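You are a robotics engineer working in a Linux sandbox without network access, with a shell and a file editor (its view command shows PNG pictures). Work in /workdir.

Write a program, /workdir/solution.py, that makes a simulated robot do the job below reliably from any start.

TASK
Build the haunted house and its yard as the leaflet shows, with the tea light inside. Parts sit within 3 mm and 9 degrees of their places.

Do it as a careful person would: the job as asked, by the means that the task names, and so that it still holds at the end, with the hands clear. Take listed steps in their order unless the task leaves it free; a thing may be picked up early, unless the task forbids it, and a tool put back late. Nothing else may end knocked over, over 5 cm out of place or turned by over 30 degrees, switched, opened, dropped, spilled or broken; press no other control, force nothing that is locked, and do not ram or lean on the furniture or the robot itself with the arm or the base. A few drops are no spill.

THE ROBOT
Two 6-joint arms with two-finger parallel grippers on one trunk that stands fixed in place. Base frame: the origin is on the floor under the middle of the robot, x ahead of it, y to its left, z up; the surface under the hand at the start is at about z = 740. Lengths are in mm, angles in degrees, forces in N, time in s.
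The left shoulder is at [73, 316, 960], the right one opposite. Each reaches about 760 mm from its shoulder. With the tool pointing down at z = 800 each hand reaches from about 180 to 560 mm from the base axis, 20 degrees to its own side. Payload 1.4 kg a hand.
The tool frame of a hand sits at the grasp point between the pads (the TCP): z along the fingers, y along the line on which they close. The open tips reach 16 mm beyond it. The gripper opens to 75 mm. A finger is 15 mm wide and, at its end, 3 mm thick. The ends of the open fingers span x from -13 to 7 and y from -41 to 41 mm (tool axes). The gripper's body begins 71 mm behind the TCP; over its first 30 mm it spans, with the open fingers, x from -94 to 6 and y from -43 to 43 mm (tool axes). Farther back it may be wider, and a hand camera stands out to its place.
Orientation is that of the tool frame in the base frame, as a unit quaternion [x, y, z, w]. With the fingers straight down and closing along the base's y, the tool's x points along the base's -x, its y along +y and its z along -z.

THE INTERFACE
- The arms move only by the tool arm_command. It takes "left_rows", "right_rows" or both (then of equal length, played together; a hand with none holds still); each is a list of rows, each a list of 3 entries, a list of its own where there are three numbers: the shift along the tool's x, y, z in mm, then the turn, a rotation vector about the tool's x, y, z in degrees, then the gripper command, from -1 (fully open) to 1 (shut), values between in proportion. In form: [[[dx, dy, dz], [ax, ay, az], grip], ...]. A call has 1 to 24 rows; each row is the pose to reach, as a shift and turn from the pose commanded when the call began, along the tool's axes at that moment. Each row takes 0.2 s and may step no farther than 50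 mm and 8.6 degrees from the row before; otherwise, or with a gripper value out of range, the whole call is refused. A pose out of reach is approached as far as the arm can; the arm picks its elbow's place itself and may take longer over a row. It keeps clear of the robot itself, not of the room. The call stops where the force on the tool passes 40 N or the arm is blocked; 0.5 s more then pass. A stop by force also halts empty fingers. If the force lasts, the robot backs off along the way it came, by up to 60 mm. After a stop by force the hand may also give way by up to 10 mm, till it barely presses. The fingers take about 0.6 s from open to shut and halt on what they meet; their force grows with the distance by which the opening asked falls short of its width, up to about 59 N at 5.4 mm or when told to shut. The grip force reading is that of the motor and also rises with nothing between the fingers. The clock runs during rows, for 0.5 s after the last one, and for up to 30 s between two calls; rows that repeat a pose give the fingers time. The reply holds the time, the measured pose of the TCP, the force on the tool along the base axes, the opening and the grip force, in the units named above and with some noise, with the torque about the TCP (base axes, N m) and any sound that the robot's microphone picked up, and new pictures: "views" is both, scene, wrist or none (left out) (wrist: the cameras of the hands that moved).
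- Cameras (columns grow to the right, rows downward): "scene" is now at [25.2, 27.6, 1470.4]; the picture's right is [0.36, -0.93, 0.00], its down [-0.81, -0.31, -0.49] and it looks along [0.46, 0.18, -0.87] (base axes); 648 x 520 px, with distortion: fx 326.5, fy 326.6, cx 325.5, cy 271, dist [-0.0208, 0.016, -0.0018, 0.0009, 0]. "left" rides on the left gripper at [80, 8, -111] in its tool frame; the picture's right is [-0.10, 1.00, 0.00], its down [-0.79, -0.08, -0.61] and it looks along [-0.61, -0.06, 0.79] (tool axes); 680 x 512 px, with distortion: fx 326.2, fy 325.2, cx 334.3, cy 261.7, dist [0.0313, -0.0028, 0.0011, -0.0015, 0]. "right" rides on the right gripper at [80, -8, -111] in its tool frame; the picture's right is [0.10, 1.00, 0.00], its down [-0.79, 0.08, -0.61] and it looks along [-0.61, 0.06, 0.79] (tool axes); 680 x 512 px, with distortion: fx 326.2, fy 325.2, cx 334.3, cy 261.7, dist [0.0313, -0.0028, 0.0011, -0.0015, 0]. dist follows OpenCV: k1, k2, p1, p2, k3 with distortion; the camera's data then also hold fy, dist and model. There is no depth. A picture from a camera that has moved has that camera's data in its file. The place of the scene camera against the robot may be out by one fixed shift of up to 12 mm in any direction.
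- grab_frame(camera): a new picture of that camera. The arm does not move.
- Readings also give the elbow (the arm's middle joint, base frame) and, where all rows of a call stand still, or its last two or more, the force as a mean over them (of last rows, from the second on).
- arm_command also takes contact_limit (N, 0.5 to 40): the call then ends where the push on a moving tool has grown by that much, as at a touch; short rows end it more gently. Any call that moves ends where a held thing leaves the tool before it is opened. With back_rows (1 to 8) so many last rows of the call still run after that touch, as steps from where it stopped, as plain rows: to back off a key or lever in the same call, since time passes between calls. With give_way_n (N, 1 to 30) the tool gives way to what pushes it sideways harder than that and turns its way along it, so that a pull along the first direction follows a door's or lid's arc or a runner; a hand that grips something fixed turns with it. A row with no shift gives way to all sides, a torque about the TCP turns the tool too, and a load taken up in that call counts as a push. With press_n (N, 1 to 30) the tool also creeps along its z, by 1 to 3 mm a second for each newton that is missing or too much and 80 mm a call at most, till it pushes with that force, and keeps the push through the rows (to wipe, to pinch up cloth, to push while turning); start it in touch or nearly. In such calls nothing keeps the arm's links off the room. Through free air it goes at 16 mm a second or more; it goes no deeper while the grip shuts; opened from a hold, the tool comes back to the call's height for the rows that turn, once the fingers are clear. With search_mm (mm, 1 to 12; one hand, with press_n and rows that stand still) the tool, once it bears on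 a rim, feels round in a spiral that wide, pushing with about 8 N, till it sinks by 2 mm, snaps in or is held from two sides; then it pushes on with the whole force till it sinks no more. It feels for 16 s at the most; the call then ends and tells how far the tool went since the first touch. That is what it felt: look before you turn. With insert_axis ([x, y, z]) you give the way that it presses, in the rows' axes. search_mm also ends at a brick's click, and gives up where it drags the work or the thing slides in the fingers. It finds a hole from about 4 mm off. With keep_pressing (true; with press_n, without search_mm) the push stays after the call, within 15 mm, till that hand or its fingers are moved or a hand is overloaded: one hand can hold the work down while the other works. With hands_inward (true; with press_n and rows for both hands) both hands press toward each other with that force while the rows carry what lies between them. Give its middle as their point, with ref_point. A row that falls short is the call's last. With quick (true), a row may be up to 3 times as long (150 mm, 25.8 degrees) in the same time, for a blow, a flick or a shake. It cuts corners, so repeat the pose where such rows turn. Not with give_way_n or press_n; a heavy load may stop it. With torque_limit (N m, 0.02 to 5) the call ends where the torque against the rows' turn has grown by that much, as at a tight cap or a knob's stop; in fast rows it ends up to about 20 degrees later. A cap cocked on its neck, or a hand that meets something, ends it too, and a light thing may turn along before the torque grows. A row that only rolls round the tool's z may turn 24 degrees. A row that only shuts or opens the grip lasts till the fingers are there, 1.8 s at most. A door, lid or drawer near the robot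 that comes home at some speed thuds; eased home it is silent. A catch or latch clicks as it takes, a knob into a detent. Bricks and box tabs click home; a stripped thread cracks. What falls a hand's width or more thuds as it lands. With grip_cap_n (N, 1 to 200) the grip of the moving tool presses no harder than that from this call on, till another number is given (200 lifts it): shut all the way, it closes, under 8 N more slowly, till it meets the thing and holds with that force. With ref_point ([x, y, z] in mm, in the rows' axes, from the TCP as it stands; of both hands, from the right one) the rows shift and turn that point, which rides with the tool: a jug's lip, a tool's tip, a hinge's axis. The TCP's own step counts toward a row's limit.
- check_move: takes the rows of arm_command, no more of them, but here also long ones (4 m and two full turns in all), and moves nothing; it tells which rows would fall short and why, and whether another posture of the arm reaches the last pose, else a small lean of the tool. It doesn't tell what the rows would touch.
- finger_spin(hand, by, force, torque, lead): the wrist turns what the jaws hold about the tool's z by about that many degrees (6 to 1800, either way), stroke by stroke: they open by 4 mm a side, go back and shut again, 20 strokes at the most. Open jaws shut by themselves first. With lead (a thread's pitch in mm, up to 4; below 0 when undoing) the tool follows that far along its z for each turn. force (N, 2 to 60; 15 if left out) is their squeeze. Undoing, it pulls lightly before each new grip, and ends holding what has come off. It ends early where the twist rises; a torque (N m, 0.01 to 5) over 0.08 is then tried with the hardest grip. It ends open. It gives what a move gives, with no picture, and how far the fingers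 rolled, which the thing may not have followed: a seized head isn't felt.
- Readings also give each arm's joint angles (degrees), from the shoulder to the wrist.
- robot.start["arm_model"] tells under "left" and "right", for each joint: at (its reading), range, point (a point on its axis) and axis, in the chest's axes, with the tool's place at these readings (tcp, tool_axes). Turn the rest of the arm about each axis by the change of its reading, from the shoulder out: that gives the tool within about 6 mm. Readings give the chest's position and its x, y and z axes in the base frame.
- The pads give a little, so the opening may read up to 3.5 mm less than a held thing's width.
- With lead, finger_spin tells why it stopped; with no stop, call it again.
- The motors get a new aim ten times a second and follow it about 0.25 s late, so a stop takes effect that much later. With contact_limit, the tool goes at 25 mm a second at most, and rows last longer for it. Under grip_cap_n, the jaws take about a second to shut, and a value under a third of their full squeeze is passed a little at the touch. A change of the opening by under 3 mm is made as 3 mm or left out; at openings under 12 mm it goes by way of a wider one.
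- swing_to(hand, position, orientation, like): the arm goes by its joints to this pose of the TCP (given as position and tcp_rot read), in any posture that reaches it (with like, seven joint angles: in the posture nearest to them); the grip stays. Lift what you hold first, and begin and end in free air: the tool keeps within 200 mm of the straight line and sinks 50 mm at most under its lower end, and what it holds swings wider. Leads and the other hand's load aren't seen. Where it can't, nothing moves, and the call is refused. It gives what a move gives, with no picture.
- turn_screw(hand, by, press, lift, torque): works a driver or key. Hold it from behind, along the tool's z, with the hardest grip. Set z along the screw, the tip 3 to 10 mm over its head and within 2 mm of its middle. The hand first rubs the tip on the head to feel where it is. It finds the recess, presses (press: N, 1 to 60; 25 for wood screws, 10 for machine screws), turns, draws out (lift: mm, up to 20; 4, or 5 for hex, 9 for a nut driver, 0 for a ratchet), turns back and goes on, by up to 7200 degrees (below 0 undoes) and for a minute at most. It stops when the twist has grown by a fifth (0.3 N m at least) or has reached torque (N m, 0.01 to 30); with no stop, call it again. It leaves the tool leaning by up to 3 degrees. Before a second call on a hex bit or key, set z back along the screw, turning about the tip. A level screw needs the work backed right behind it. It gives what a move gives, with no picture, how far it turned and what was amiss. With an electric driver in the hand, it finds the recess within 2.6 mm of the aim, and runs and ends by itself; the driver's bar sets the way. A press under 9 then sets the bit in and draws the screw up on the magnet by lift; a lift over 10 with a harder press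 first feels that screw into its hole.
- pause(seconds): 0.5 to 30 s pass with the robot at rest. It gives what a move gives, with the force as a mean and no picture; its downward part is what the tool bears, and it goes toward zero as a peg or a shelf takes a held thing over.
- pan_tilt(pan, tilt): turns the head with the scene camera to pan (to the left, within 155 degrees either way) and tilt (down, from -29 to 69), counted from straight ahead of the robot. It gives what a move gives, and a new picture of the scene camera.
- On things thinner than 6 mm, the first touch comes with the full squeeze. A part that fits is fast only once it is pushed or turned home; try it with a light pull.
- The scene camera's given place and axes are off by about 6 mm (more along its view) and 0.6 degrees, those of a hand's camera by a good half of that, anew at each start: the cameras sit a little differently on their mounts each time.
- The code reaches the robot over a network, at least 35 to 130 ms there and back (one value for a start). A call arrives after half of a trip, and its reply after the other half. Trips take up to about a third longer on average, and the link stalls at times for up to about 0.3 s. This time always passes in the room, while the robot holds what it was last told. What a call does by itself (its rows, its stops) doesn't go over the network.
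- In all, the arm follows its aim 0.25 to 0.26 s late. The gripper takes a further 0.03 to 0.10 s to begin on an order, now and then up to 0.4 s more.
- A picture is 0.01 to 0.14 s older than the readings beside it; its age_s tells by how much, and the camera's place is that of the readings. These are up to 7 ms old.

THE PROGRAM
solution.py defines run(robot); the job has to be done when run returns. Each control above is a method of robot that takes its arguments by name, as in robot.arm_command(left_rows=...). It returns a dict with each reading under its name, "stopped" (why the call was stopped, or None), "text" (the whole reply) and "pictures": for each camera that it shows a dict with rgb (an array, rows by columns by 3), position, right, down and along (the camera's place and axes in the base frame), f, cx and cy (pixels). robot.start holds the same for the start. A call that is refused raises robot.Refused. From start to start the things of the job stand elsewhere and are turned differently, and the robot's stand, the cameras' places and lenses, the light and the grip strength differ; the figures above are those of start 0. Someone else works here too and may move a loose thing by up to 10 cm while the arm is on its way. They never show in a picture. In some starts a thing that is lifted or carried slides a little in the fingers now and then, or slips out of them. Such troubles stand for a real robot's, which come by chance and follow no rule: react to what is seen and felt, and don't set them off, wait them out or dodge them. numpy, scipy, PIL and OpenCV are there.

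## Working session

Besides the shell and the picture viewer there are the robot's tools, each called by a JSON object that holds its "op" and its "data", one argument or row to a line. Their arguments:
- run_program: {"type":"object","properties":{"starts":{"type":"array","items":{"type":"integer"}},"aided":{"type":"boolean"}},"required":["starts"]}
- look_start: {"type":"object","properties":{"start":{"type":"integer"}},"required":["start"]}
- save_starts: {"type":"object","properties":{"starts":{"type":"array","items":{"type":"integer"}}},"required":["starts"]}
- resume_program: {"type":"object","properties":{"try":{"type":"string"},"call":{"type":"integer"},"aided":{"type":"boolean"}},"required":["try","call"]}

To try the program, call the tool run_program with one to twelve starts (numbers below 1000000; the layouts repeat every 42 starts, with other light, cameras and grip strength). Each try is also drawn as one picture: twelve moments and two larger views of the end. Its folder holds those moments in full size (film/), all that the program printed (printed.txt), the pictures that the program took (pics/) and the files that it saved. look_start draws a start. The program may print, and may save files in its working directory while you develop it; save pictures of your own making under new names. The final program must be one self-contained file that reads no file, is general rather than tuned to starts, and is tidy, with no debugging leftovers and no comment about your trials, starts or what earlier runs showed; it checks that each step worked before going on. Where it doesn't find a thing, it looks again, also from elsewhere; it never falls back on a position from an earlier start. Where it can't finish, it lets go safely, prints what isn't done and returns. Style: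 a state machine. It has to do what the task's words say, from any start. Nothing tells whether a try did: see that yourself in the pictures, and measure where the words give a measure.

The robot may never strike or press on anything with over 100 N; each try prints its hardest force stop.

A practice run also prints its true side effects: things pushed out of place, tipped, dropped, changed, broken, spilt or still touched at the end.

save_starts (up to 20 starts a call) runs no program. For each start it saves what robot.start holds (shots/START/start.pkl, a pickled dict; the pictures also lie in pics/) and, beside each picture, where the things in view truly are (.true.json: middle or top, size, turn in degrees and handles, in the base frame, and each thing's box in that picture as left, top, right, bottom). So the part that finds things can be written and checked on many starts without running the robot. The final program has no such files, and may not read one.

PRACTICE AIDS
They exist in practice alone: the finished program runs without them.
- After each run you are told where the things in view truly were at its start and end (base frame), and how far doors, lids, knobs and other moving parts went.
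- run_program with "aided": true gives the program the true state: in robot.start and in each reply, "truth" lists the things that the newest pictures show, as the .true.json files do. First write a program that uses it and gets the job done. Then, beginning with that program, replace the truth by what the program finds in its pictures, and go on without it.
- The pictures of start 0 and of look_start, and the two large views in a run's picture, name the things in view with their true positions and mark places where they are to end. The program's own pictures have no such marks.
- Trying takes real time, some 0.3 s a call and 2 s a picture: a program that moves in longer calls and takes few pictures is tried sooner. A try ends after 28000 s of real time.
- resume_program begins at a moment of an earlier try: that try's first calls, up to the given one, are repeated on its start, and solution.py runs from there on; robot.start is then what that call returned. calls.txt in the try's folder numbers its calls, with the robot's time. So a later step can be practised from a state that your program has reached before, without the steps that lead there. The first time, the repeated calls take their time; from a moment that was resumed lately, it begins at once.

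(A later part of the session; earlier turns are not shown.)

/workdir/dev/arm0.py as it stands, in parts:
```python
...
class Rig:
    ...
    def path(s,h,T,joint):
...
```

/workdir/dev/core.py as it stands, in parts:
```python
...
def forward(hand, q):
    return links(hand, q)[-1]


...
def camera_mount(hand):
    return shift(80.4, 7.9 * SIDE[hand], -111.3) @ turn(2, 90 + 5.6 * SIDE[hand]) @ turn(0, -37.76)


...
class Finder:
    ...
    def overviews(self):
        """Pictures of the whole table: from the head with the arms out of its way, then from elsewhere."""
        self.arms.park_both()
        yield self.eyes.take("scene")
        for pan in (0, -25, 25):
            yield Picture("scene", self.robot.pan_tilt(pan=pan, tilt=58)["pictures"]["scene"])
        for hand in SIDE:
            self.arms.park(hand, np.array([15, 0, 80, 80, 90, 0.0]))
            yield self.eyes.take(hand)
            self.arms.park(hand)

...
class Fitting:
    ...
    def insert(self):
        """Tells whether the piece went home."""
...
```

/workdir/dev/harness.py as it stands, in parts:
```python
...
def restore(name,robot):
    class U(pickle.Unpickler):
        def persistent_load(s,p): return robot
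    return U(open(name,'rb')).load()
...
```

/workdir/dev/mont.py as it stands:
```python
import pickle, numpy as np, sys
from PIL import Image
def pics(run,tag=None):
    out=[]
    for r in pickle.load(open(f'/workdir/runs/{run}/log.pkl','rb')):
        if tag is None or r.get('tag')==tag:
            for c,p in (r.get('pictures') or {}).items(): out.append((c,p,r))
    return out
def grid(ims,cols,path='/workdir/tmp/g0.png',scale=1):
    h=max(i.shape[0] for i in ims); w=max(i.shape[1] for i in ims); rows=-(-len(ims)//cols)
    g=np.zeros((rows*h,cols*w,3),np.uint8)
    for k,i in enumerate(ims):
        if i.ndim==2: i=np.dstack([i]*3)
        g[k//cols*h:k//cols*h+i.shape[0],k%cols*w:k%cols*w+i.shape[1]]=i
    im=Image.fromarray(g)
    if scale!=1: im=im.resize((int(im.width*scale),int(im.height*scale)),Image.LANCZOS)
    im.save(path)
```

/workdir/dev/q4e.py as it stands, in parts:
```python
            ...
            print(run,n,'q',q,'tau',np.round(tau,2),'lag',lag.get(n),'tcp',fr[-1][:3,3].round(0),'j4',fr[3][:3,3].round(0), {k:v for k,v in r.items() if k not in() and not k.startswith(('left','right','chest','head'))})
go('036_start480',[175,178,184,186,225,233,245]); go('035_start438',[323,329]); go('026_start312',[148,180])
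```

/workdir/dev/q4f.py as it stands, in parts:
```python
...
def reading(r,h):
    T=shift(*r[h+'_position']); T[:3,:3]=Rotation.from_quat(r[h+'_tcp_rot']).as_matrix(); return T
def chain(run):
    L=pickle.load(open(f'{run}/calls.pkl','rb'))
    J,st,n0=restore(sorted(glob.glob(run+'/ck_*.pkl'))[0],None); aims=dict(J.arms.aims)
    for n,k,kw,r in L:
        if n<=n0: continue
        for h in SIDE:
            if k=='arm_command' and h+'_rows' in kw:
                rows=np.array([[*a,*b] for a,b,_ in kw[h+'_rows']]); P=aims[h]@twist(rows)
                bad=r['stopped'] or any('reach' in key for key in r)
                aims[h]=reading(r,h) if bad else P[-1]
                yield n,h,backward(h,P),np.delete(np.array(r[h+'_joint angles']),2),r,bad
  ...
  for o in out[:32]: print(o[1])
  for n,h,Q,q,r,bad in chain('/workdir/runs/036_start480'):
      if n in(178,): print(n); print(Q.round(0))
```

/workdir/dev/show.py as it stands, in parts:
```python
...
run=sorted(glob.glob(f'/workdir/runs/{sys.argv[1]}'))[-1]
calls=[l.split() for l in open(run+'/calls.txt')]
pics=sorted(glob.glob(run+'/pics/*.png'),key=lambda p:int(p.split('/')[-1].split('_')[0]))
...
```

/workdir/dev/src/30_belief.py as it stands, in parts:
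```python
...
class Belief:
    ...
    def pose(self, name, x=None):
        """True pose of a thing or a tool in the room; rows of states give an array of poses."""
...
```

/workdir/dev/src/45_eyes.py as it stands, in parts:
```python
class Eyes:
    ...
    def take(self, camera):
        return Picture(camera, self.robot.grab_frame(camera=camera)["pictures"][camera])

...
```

View /workdir/runs/037_start522/film.png

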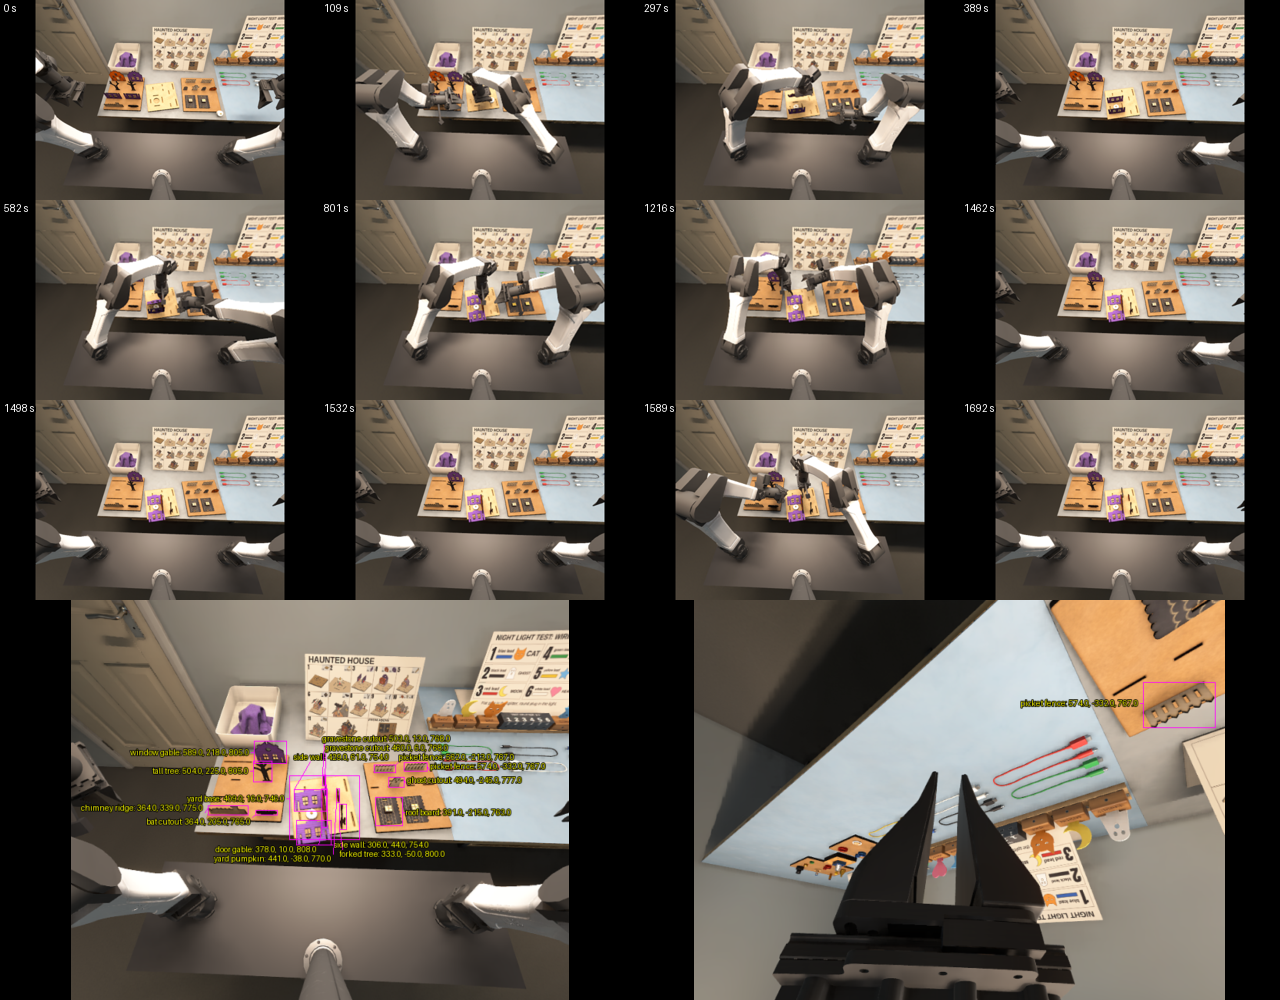

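```bash
cd /workdir/dev; cat > /tmp/c.py <<'EOF'
import sys; sys.path.insert(0,'/workdir/dev')
from q4f import *
for n,h,Q,q,r,bad in chain('/workdir/runs/037_start522'):
    if n in(164,167,173,180,185,190): print(n,h,'cmd',Q[-1].round(1),'d',(q-Q[-1]).round(1),r[h+'_moment'],r[h+'_contact_force'],r[h+'_position'])
    if n==167: print(Q.round(0)); print(forward(h,Q)[:,:3,3].round(0))
J,st,n=restore('/workdir/runs/037_start522/ck_0166.pkl',None); B=J.belief
print({k:B.x[v].round(1) for k,v in B.blocks.items() if k[0]=='left'}); print(B.keep_out)
for n in ['window gable','door gable','tall tree','forked tree','left rack']: print(n,B.pose(n)[:3,3].round(1))
EOF
python3 /tmp/c.py; python3 show.py 037_start522 168 174 181 186 191 171
```

```text
164 left cmd [ 39.9  42.8  70.5  63.4  91.4 -35.7] d [-0.2  0.3  0.7 -0.6  0.  -0. ] [-0.01, -0.09, 0.03] [-1.9, -0.1, -2.1] [405.8, 51.7, 865.8]
167 left cmd [  4.   65.7  20.3  87.2  71.3 -81.8] d [-0.1 -1.6  0.9 -9.2  0.2  0.1] [-0.01, -1.03, 0.04] [-9.1, 0.5, -2.6] [619.2, 250.8, 918.6]
[[ 40.  42.  68.  67.  91. -36.]
 [ 40.  42.  65.  70.  91. -36.]
 [ 40.  41.  62.  73.  91. -36.]
 [ 40.  41.  62.  73.  91. -36.]
 [ 35.  45.  57.  75.  89. -42.]
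 [ 30.  48.  51.  77.  86. -48.]
 [ 26.  51.  46.  79.  84. -54.]
 [ 21.  54.  41.  80.  81. -59.]
 [ 17.  57.  36.  82.  79. -65.]
 [ 13.  60.  31.  84.  76. -71.]
 [  8.  63.  25.  86.  74. -76.]
 [  4.  66.  20.  87.  71. -82.]
 [  4.  66.  20.  87.  71. -82.]]
[[406.  51. 886.]
 [406.  52. 901.]
 [405.  54. 917.]
 [405.  54. 917.]
 [435.  70. 916.]
 [463.  90. 914.]
 [488. 112. 912.]
 [512. 136. 910.]
 [533. 162. 908.]
 [552. 191. 906.]
 [568. 220. 903.]
 [581. 252. 901.]
 [581. 252. 901.]]
173 left cmd [ 10.3  66.2  27.9  78.8  81.6 -75.9] d [ 0.   1.7 -1.1  0.2  0.2  0.1] [0.0, -0.06, 0.01] [0.4, -0.1, -1.4] [584.6, 223.8, 854.4]
180 left cmd [  1.5  63.5  27.3  83.4  61.1 -84.9] d [-0.3 -3.9  8.2 -4.4  0.5  0. ] [0.04, -0.02, 0.01] [-5.2, -0.9, -1.3] [576.8, 248.3, 891.4]
185 left cmd [  3.9  65.9  20.   87.5  71.2 -82.2] d [ 0.1 -4.  10.  -6.3  0.6  0.4] [0.0, -0.22, 0.0] [-7.9, 0.6, -4.0] [580.9, 253.2, 891.5]
190 left cmd [ -2.8  65.6  26.7  85.1  51.  -90. ] d [-0.1 -2.1  5.4 -3.2  0.8  0.4] [0.09, -0.06, 0.03] [-3.8, -1.2, -2.4] [578.5, 258.0, 881.9]
{('left', 'stand'): array([ 6.1, -2.1, -2.8,  0.4, -0.1,  0.1]), ('left', 'zero'): array([-0.6,  0.4,  0.2,  2.2, -1.4, -3.9]), ('left', 'gain'): array([-0.2,  0.1, -0.3, -0.2,  0.1,  0.1]), ('left', 'sag'): array([-0.1,  0.1,  0. ,  0.1]), ('left', 'wobble'): array([-0., -0., -0., -0.,  0.,  0.]), ('left', 'mount'): array([ 0.1,  2.7,  2.1, -0.2, -0.1,  0.1])}
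[(array([[ -0.01,   1.  ,   0.  , 486.46],
       [ -1.  ,  -0.01,  -0.  , 279.39],
       [ -0.  ,  -0.  ,   1.  , 752.  ],
       [  0.  ,   0.  ,   0.  ,   1.  ]]), array([[-200.,  170.,  -50.],
       [ 170.,  500.,  115.]])), (array([[  0.91,   0.  ,   0.42, 673.39],
       [  0.  ,   1.  ,   0.  ,   0.  ],
       [ -0.42,   0.  ,   0.91, 740.  ],
       [  0.  ,   0.  ,   0.  ,   1.  ]]), array([[    0., -1200.,     0.],
       [  600.,  1200.,   330.]])), (array([[1., 0., 0., 0.],
       [0., 1., 0., 0.],
       [0., 0., 1., 0.],
       [0., 0., 0., 1.]]), array([[ 200.  ,  530.64,    0.  ],
       [1200.  , 1200.  ,  860.  ]])), (array([[1., 0., 0., 0.],
       [0., 1., 0., 0.],
       [0., 0., 1., 0.],
       [0., 0., 0., 1.]]), array([[  200.  , -1200.  ,     0.  ],
       [ 1200.  ,  -526.53,   860.  ]]))]
window gable [586.1 220.8 744.1]
door gable [585.2 356.8 744.2]
tall tree [501.  228.3 744.1]
forked tree [500.2 348.3 744.2]
left rack [480.6 288.2 752.2]
```

View /workdir/tmp/g0.png

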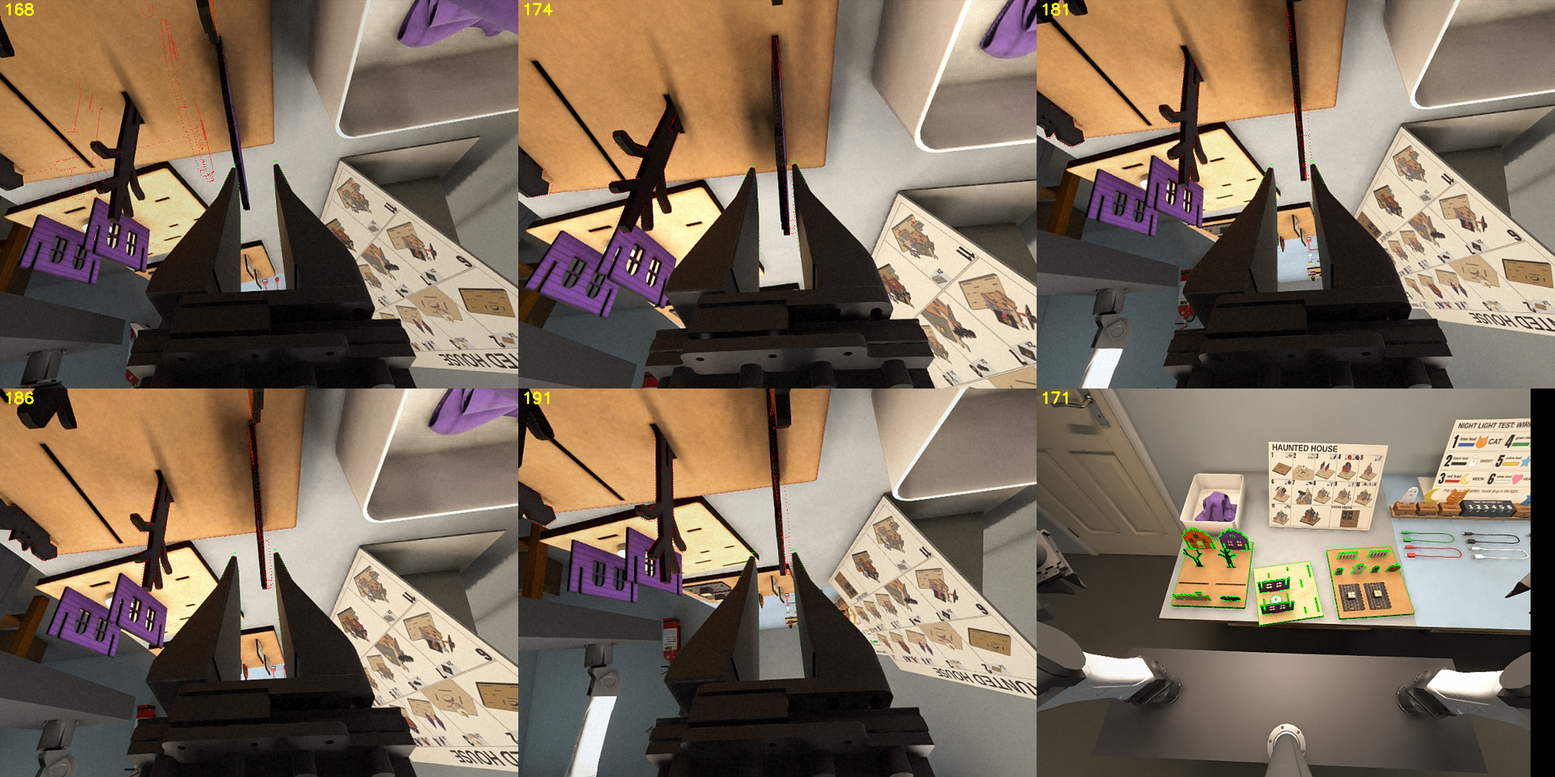

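```bash
cd /workdir/dev; cat > /tmp/c.py <<'EOF'
import sys,json; sys.path.insert(0,'/workdir/dev')
from q4f import *
def cam(run,n):
    calls=[l.split() for l in open(run+'/calls.txt') if l.strip() and l.split()[0].isdigit()]
    pics=sorted(glob.glob(run+'/pics/*.json'))
    G=[int(c[0]) for c in calls if c[-1] in('grab_frame','pan_tilt')]
    return json.load(open(pics[G.index(n)-len(G)]))
for run,ns in (('037_start522',(167,173,185)),('036_start480',(178,225,227)),('035_start438',(323,))):
    run='/workdir/runs/'+run; L={c[0]:c for c in pickle.load(open(run+'/calls.pkl','rb'))}
    for n in ns:
        r=L[n][3]; T=reading(r,'left')@camera_mount('left'); d=cam(run,n+1)
        print(n,'t',r['t'],'cam from reading',T[:3,3].round(1),'picture',d['position'],'age',d.get('age_s'),L[n+1][1],L[n+1][3])
        print('   next reading',L[n+2][1],L[n+2][3].get('t'))
EOF
python3 /tmp/c.py; sed -n 1,60p src/40_vision.py
```

```text
167 t 324.9 cam from reading [600.2 364.2 994.1] picture [445.3, -276.7, 981.9] age 0.029 grab_frame {'stopped': None, 'taken': ''}
   next reading arm_command 330.1
173 t 341.2 cam from reading [579.4 321.3 951.3] picture [25.0, 1.9, 1470.1] age 0.025 grab_frame {'stopped': None, 'taken': ''}
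   next reading arm_command 347.7
185 t 370.6 cam from reading [575.5 365.3 971. ] picture [25.0, 1.9, 1470.1] age 0.047 grab_frame {'stopped': None, 'taken': ''}
   next reading arm_command 375.9
178 t 353.3 cam from reading [603.  358.1 984.1] picture [602.7, 358.3, 983.4] age 0.031 grab_frame {'stopped': None, 'taken': ''}
   next reading arm_command 358.6
225 t 443.6 cam from reading [ 575.9  466.5 1011. ] picture [575.5, 466.9, 1009.8] age 0.02 grab_frame {'stopped': None, 'taken': ''}
   next reading arm_command 446.4
227 t 446.4 cam from reading [574.7 465.2 999.4] picture [575.1, 465.4, 999.4] age 0.029 grab_frame {'stopped': None, 'taken': ''}
   next reading arm_command 449.0
323 t 544.0 cam from reading [597.5 361.3 988. ] picture [597.4, 361.5, 989.8] age 0.025 grab_frame {'stopped': None, 'taken': ''}
   next reading arm_command 549.3
# --------------------------------------------------------------------------
# Seeing: the models' edges are fitted to the edges in a picture
# --------------------------------------------------------------------------


class Lens:
    def __init__(self, data):
        self.focal = np.array([data["f"], data.get("fy", data["f"])], float)
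        self.centre = np.array([data["cx"], data["cy"]], float)
        self.dist = np.array(data.get("dist", np.zeros(5)), float)
        self.size = np.array(data["rgb"].shape[1::-1])

    def project(self, points):
        """Pixels of points given in the camera's frame."""
        depth = np.maximum(points[..., 2], 1.0)
        x, y = np.clip(points[..., 0] / depth, -2, 2), np.clip(points[..., 1] / depth, -2, 2)
        k1, k2, p1, p2, k3 = self.dist
        r = x * x + y * y
        radial = 1 + r * (k1 + r * (k2 + r * k3))
        return self.centre + self.focal * np.stack([x * radial + 2 * p1 * x * y + p2 * (r + 2 * x * x),
                                                    y * radial + p1 * (r + 2 * y * y) + 2 * p2 * x * y], -1)

    def shows(self, pixels, border=5):
        return ((pixels > border) & (pixels < self.size - 1 - border)).all(-1)


class Picture(Lens):
    def __init__(self, camera, data):
        super().__init__(data)
        self.camera = camera
        u, _, v = np.linalg.svd(np.array([data["right"], data["down"], data["along"]], float).T)
        self.given = shift(*data["position"])
        self.given[:3, :3] = u @ v
        self.rgb = cv2.GaussianBlur(np.asarray(data["rgb"], np.float32), (0, 0), 0.7)
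        self.light = (self.rgb.mean(2) + self.rgb.max(2)) / 2
        self._maps = {}

    def sample(self, image, pixels):
        pixels = pixels.astype(np.float32)
        return cv2.remap(image, pixels[..., 0], pixels[..., 1], cv2.INTER_CUBIC, borderMode=cv2.BORDER_REPLICATE)

    def edge_maps(self, blur):
        """Nearness to an edge: eight maps by the way it brightens, eight for colour edges of either way."""
        if not self._maps:
            level = cv2.GaussianBlur(self.light, (0, 0), 2) + 40
            dx, dy = (cv2.Sobel(np.dstack([self.light, self.rgb]), -1, *d, scale=1 / 8) / level[..., None]
                      for d in ((1, 0), (0, 1)))
            maps = []
            for angle in np.radians(np.arange(0, 180, 45)):
                across = dx * math.cos(angle) + dy * math.sin(angle)
                clean = abs(across) - 0.8 * abs(dy * math.cos(angle) - dx * math.sin(angle))
                maps.append((clean[..., 0] * (across[..., 0] > 0), clean[..., 0] * (across[..., 0] < 0),
                             clean[..., 1:].max(2)))
            order = [m[k] for k in (0, 1, 2) for m in maps]
            self._maps[0] = [np.uint8(np.clip(m / 0.06 - 0.2, 0, 1) * 255) for m in order]
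        if blur not in self._maps:
            disc = cv2.getStructuringElement(cv2.MORPH_ELLIPSE, (2 * (blur // 2) + 1,) * 2)
            near = [cv2.GaussianBlur(cv2.dilate(m, disc), (0, 0), blur / 2) for m in self._maps[0]]
            near = [cv2.addWeighted(m, 0.5, cv2.blur(m, (6 * blur + 15,) * 2), -0.3, 80) for m in near]
            self._maps[blur] = np.array(near + near[8:])
```

```bash
cd /workdir/dev; grep -E "^ *(39[5-9]|4[0-2][0-9])\.[0-9] " /workdir/runs/037_start522/log.txt | grep -v "  at " | cut -c1-150 | grep -v " s \|(s " | head -70; cat show.py; cat replay.py | head -50; cat src/65_finding.py | sed -n 150,224p
```

```text
 395.6 #195     l travel<go rows 24 lag [3.5 -0.5 -1.8] w 21.1 F [4.2 -1.5 1.5] 
 395.6 #196         (l fingers: sh 0.79 am 72 su 0 d [0.0 0.0 0.0 0.0 0.0 0.0])
 395.6 #196       l fingers: ok sh 0.79 am 72 su 0 d [0.0 0.0 0.0 0.0 0.0 0.0]
 395.6 #196         (l left rack: sh 0.50 am 319 su 8 d [2.0 1.9 -0.8 0.1 -0.2 -0.1])
 395.6 #196         (l left rack: sh 0.48 am 304 su 2 d [2.1 2.0 -0.7 -0.0 -0.1 -0.3])
 395.6 #196       l left rack: NO sh 0.50 am 319 su 8 d [2.0 1.9 -0.8 0.1 -0.2 -0.1]
 395.6 #196 PRINT pick: the left rack is not where it was
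 395.6 #196 RECOVER window gable cpu 139
 395.6 #196 SURVEY window gable cpu 139
 401.7 #197     l travel<park rows 24 lag [0.2 1.2 1.2] w 21.1 F [2.3 1.0 2.3] 
 401.7 #198 CALIBRATE window gable cpu 140
 401.7 #198 EXAMINE window gable cpu 140
 401.7 #199     strayed [] of ['left roof board', 'right roof board']
 401.7 #199 PLAN window gable cpu 140
 401.7 #199   hop window gable left grasp 8 cost 5.7 to place
 401.7 #199 PICK window gable cpu 141
 408.4 #200     l travel<go rows 20 lag [4.8 1.1 1.6] w 21.1 F [-1.0 -1.1 -0.2] 
 408.4 #201         (l fingers: sh 0.65 am 60 su 0 d [0.0 0.0 0.0 0.0 -0.0 0.0])
 408.4 #201       l fingers: ok sh 0.65 am 60 su 0 d [0.0 0.0 0.0 0.0 -0.0 0.0]
 408.4 #201         (l left rack: sh 0.55 am 339 su 9 d [2.2 1.3 -1.0 0.1 -0.2 -0.2])
 408.4 #201         (l left rack: sh 0.55 am 340 su 2 d [2.4 1.4 -0.9 0.1 -0.1 -0.3])
 408.4 #201       l left rack: ok sh 0.55 am 339 su 9 d [2.2 1.3 -1.0 0.1 -0.2 -0.2]
 408.4 #201         (l window gable: sh 0.98 am 285 su 21 d [0.2 0.3 0.3 2.3 -0.0 -0.3])
 408.4 #201       l window gable: ok sh 0.98 am 285 su 21 d [0.2 0.3 0.3 2.3 -0.0 -0.3]
 411.1 #202     l slide<take_hold rows 7 lag [-3.7 -12.1 -19.5] w 21.1 F [6.9 4.9 8.9] 
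 411.1 #203         (l fingers: sh 0.69 am 63 su 0 d [0.0 0.0 0.0 0.0 -0.0 0.0])
 411.1 #203       l fingers: ok sh 0.69 am 63 su 0 d [0.0 0.0 0.0 0.0 -0.0 0.0]
 411.1 #203         (l left rack: sh 0.59 am 316 su 7 d [1.3 0.7 -1.0 0.1 -0.2 0.0])
 411.1 #203         (l left rack: sh 0.57 am 304 su 4 d [1.3 0.6 -1.0 0.0 -0.1 0.1])
 411.1 #203       l left rack: ok sh 0.59 am 316 su 7 d [1.3 0.7 -1.0 0.1 -0.2 0.0]
 411.1 #203         (l window gable: sh 0.29 am 62 su 0 d [0.0 -0.2 -0.1 -0.0 -0.0 -0.0])
 411.1 #203       l window gable: NO sh 0.29 am 62 su 0 d [0.0 -0.2 -0.1 -0.0 -0.0 -0.0]
 413.4 #204     l slide<take_hold rows 5 lag [1.8 2.7 -0.7] w 21.1 F [-2.5 0.9 -0.6] 
 413.4 #204 PRINT pick: the hand is held up at the window gable
 413.4 #204 RECOVER window gable cpu 142
 413.4 #204 CALIBRATE window gable cpu 142
 413.4 #204 EXAMINE window gable cpu 142
 413.4 #205     strayed [] of ['left roof board', 'right roof board']
 413.4 #205 PLAN window gable cpu 143
 413.4 #205   hop window gable left grasp 10 cost 1.7 to place
 413.4 #205 PICK window gable cpu 144
 416.2 #206     l travel<go rows 4 lag [2.7 -0.9 6.5] w 21.1 F [-10.7 1.6 -2.8] 
 416.2 #207         (l fingers: sh 0.69 am 63 su 0 d [0.0 0.0 0.0 0.0 -0.0 0.0])
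 416.2 #207       l fingers: ok sh 0.69 am 63 su 0 d [0.0 0.0 0.0 0.0 -0.0 0.0]
 416.2 #207         (l left rack: sh 0.63 am 374 su 4 d [0.5 1.2 0.6 0.2 -0.1 0.1])
 416.2 #207         (l left rack: sh 0.63 am 376 su 4 d [0.5 1.2 0.8 0.0 -0.1 0.1])
 416.2 #207       l left rack: ok sh 0.63 am 374 su 4 d [0.5 1.2 0.6 0.2 -0.1 0.1]
 416.2 #207         (l window gable: sh 0.33 am 85 su 3 d [-0.3 0.6 0.0 0.1 -0.0 0.1])
 416.2 #207       l window gable: NO sh 0.33 am 85 su 3 d [-0.3 0.6 0.0 0.1 -0.0 0.1]
 418.9 #208     l slide<take_hold rows 7 lag [-7.6 -9.6 -27.5] w 21.1 F [7.3 1.4 10.4] 
 418.9 #209         (l fingers: sh 0.68 am 62 su 0 d [0.0 0.0 0.0 0.0 -0.0 0.0])
 418.9 #209       l fingers: ok sh 0.68 am 62 su 0 d [0.0 0.0 0.0 0.0 -0.0 0.0]
 418.9 #209         (l left rack: sh 0.54 am 272 su 4 d [0.5 0.2 -0.8 -0.1 -0.0 -0.1])
 418.9 #209         (l left rack: sh 0.54 am 273 su 3 d [0.5 0.2 -0.7 -0.2 -0.0 -0.1])
 418.9 #209       l left rack: ok sh 0.54 am 272 su 4 d [0.5 0.2 -0.8 -0.1 -0.0 -0.1]
 418.9 #209         (l window gable: sh 0.30 am 58 su 1 d [-0.3 0.2 -0.1 -0.0 -0.0 0.1])
 418.9 #209       l window gable: NO sh 0.30 am 58 su 1 d [-0.3 0.2 -0.1 -0.0 -0.0 0.1]
 421.4 #210     l slide<take_hold rows 6 lag [3.7 -1.3 0.0] w 21.1 F [-6.7 1.1 -3.6] 
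 421.4 #210 PRINT pick: the hand is held up at the window gable
 421.4 #210 RECOVER window gable cpu 145
 421.4 #210 CALIBRATE window gable cpu 145
 421.4 #210 EXAMINE window gable cpu 145
 421.4 #211     strayed [] of ['left roof board', 'right roof board']
 421.4 #211 PLAN window gable cpu 145
 421.4 #211   hop door gable left grasp 44 cost 2.6 to place
 421.4 #211 PICK door gable cpu 145
 424.3 #212     l travel<go rows 9 lag [1.2 2.5 -1.4] w 21.1 F [-5.3 -1.6 -0.9] 
 424.3 #213         (l fingers: sh 0.70 am 64 su 0 d [0.0 -0.0 0.0 0.0 -0.0 0.0])
 424.3 #213       l fingers: ok sh 0.70 am 64 su 0 d [0.0 -0.0 0.0 0.0 -0.0 0.0]
 424.3 #213         (l left rack: sh 0.72 am 681 su 7 d [-1.0 -0.3 1.0 -0.0 0.1 -0.1])
"""show.py RUN_DIR_PREFIX n[:x,y,w] ... : the program's pictures with the fitted edges"""
import sys,cv2,glob,pickle,re,numpy as np
from mont import grid
run=sorted(glob.glob(f'/workdir/runs/{sys.argv[1]}'))[-1]
calls=[l.split() for l in open(run+'/calls.txt')]
pics=sorted(glob.glob(run+'/pics/*.png'),key=lambda p:int(p.split('/')[-1].split('_')[0]))
ims=[]
for a in sys.argv[2:]:
    if '=' in a: continue
    n,*crop=a.split(':'); n=int(n)
    try: cam,marks=pickle.load(open(f'{run}/fit_{n:04d}.pkl','rb'))
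    except FileNotFoundError: marks=[]
    G=[int(c[0]) for c in calls if c[-1] in('grab_frame','pan_tilt')]; f=pics[G.index(n)-len(G)]
    im=cv2.imread(f)[...,::-1]
    if crop and crop[0]=='a' or (crop and crop[0][0].isalpha()):
        P=np.concatenate([m[0] for m in marks if crop[0]=='a' or crop[0] in m[2]]); c=(P.min(0)+P.max(0))/2; w=int(max(np.ptp(P[:,0]),np.ptp(P[:,1])*4/3)*1.3+70); x,y=int(c[0]-w/2),int(c[1]-w*3/8)
    elif crop: x,y,w=map(int,crop[0].split(','))
    else: x,y,w=0,0,680
    k=720/w; im=cv2.warpAffine(im,np.array([[k,0,-x*k+(k-1)/2],[0,k,-y*k+(k-1)/2]]),(720,540),flags=cv2.INTER_CUBIC)
    if 'plain=1' not in sys.argv:
      for px,ok,label in marks:
        for u,v in ((px-(x,y))*k+(k-1)/2).round().astype(int):
            if 0<=u<719 and 0<=v<539: im[v:v+2-(k<1.5),u:u+2-(k<1.5)]=(0,255,0) if ok else (255,0,0)
    cv2.putText(im,str(n),(5,20),0,0.7,(255,255,0),2); ims.append(im)
grid(ims,2 if 1<len(ims)<5 else min(3,len(ims)),scale=1 if len(ims)<5 else 0.72)
"""replay.py SRC_DIR RUN [hookfile]: feeds a recorded try to the code that made it"""
import sys,os,glob,json,pickle,shutil,types
src,RUN=sys.argv[1],glob.glob(f'/workdir/runs/{sys.argv[2]}')[0]
d=f'/tmp/replay/{sys.argv[2]}'; shutil.rmtree(d,ignore_errors=True); os.makedirs(d)
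os.environ['OMP_NUM_THREADS']='1'; os.environ['OPENBLAS_NUM_THREADS']='1'
code='\n\n\n'.join(open(f).read().strip('\n') for f in sorted(glob.glob(f'/workdir/dev/{src}/*.py')))
open(d+'/core.py','w').write(code); core=types.ModuleType('core'); sys.modules['core']=core; exec(compile(code,d+'/core.py','exec'),core.__dict__)
sys.path.insert(0,'/workdir/dev'); os.chdir(d)
from harness import *
import harness
from PIL import Image
calls=pickle.load(open(RUN+'/calls.pkl','rb'))
pics=[p for p in sorted(glob.glob(RUN+'/pics/*.png'),key=lambda p:int(p.split('/')[-1].split('_')[0])) if not p.split('/')[-1].startswith('000')]
picof=dict(zip([c[0] for c in calls if c[1] in('grab_frame','pan_tilt')],pics))
def data(path):
    x={k:np.array(v) if isinstance(v,list) else v for k,v in json.load(open(path[:-4]+'.json')).items()}; x['rgb']=np.array(Image.open(path)); return x
class Diverged(Exception): pass
class Rep:
    class Refused(Exception): pass
    def __init__(s,n): s.n=n; s.start=calls[n-1][3]
    def __getattr__(s,k):
        def g(**kw):
            n,kk,_,r=calls[s.n]; s.n+=1
            if kk!=k: raise Diverged(f'{n}: {k} for {kk}')
            return r|({'pictures':{picof[n][:-4].split('_')[-1]:data(picof[n])}} if n in picof else {})
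        return g
if len(sys.argv)>3: exec(open('/workdir/dev/'+sys.argv[3]).read())
first,last=(int(v) for v in (sys.argv[4:6] or (0,99999)))
cks=[c for c in sorted(glob.glob(RUN+'/ck_*.pkl')) if first<=int(c[-8:-4])<=last]
for ck in cks:
    n=int(ck[-8:-4]); R=Counted(Rep(n),n); J,state,_=restore(ck,R); JOB[0]=J
    if state.name not in START: continue
    try:
        while True:
            STATE[0]=state; log(state.name,J.current()); state=J.step(state)
            if state.name in('PLAN','ARRANGE','CARRY','END','RECOVER','FINISH'): break
    except (Diverged,IndexError) as e: print('diverged',e)
    def close_views(self, name, count, distances=(170, 250), elevations=(45, 90)):
        """Pictures of a thing from nearby, by the nearer hand first."""
        middle = apply(self.belief.pose(name), SKINS[kind_of(name)]).mean(0)
        for hand in sorted(SIDE, key=lambda hand: -SIDE[hand] * middle[1]):
            for _ in range(count):
                picture = self.view(hand, self.eyes.best_views(hand, middle, [name], distances, elevations, alone=True))
                if picture is not None:
                    yield picture

    def examine(self, name):
        """A close look at a loose thing, which may lie either way round, and aslant on a board's edge."""
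        search, last = SEARCHES[name], self.belief.pose(name)
        level = [flat(*last[:2, 3], TOP + 0.5, heading(last)) @ alike for alike in search.alike]
        aslant = [pose @ shift(z=10) @ turn(2, way) @ turn(0, 20) @ turn(2, -way) @ shift(z=-10)
                  for pose in level for way in range(0, 360, 60)]
        lower = [shift(z=-BOARD) @ pose for pose in level]
        for picture in self.close_views(name, 2):
            self.boards_in(picture)
            spread = np.multiply(search.spread, (1, 1, 1.5, 1.2, 1.2, 1))
            fit = (self.eyes.choose(picture, name, level, spread, 0.75)
                   or self.eyes.choose(picture, name, level + lower + aslant, spread, 0.6))
            if fit:
                pose = self.belief.pose(name)
                support = min((TABLE_Z, TOP), key=lambda z: abs(z - pose[2, 3]))
                if tilt_of(pose) < 6 and abs(pose[2, 3] - support) < 5:
                    self.belief.put(name, None, flat(*pose[:2, 3], support, heading(pose)), np.multiply(spread, 0.3))
                    self.eyes.find(picture, name)
                self.misses[name].clear()
                return
        self.misses[name].append(last[:2, 3])
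        raise Missing(name)

    def offset(self, picture, name):
        """How far a piece is seen from the place it was put in, as distance and angle; None if the picture cannot tell."""
        belief = self.belief
        if not self.eyes.find(picture, belief.things[name].parent, BOARD_MOVES, without=name):
            return None
        before = belief.x.copy(), belief.P.copy()
        belief.loosen(name, LOOSE_IN_PLACE * (1, 1, 1, 1, 1, name != "tea light"))
        fit = self.eyes.find(picture, name)
        middle = shift(*SKINS[kind_of(name)].mean(0))
        offset, doubt = gap(belief.things[name].nominal @ middle, belief.local(name) @ middle), belief.spread(name)[2]
        belief.x, belief.P = before
        if fit:
            return offset if doubt < 1.4 else None
        return None if fit is None or fit.share > 0.35 else (math.inf, math.inf)

    def sits(self, picture, name):
        """Whether a piece is seen in the place it was put in; None if the picture cannot tell."""
        offset = self.offset(picture, name)
        return offset and bool(offset[0] < 2.9 and offset[1] < 6)

    def confirm(self, name, cameras=()):
        """Whether a piece sits where it was put; None if no picture can tell.

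        It is looked at from where the hands are and, if need be, from elsewhere.
        """
        against = 0
        for picture in itertools.chain(map(self.eyes.take, cameras), self.close_views(name, 2, (170, 300), (20, 70))):
            sits = self.sits(picture, name)
            if sits:
                self.eyes.find(picture, name)
                return True
            against += sits is not None
            if against > 2:
                break
        return False if against else None

    def displaced(self, names):
        """Those of the pieces on the base that are seen to be out of their places."""
        verdicts = {name: set() for name in names}
        for picture in self.close_views("base", 1, (230, 320), (30, 60)):
            for name in (name for name in names if True not in verdicts[name]):
                verdicts[name].add(self.sits(picture, name))
        return [name for name in names if verdicts[name] - {None} == {False} and self.confirm(name) is False]
```

```bash
cd /workdir/dev; wc -l src/*.py core.py; cat ../solution.py; ls ../runs | tail -20
```

```text
   178 src/10_geometry.py
   175 src/20_models.py
    96 src/25_bodies.py
   134 src/28_kit.py
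   162 src/30_belief.py
   193 src/35_room.py
   202 src/40_vision.py
   138 src/45_eyes.py
   141 src/50_moving.py
   342 src/60_planning.py
   224 src/65_finding.py
   434 src/70_skills.py
   267 src/80_job.py
  2707 core.py
  5393 total
import sys; sys.path.insert(0,'/workdir/dev')
from harness import *
def run(robot):
    drive(robot, None, 1650)
036_start455
036_start459
036_start460
036_start469
036_start473
036_start476
036_start480
036_start491
037_start504
037_start510
037_start512
037_start515
037_start519
037_start522
037_start527
037_start529
037_start535
037_start538
037_start541
037_start544
```

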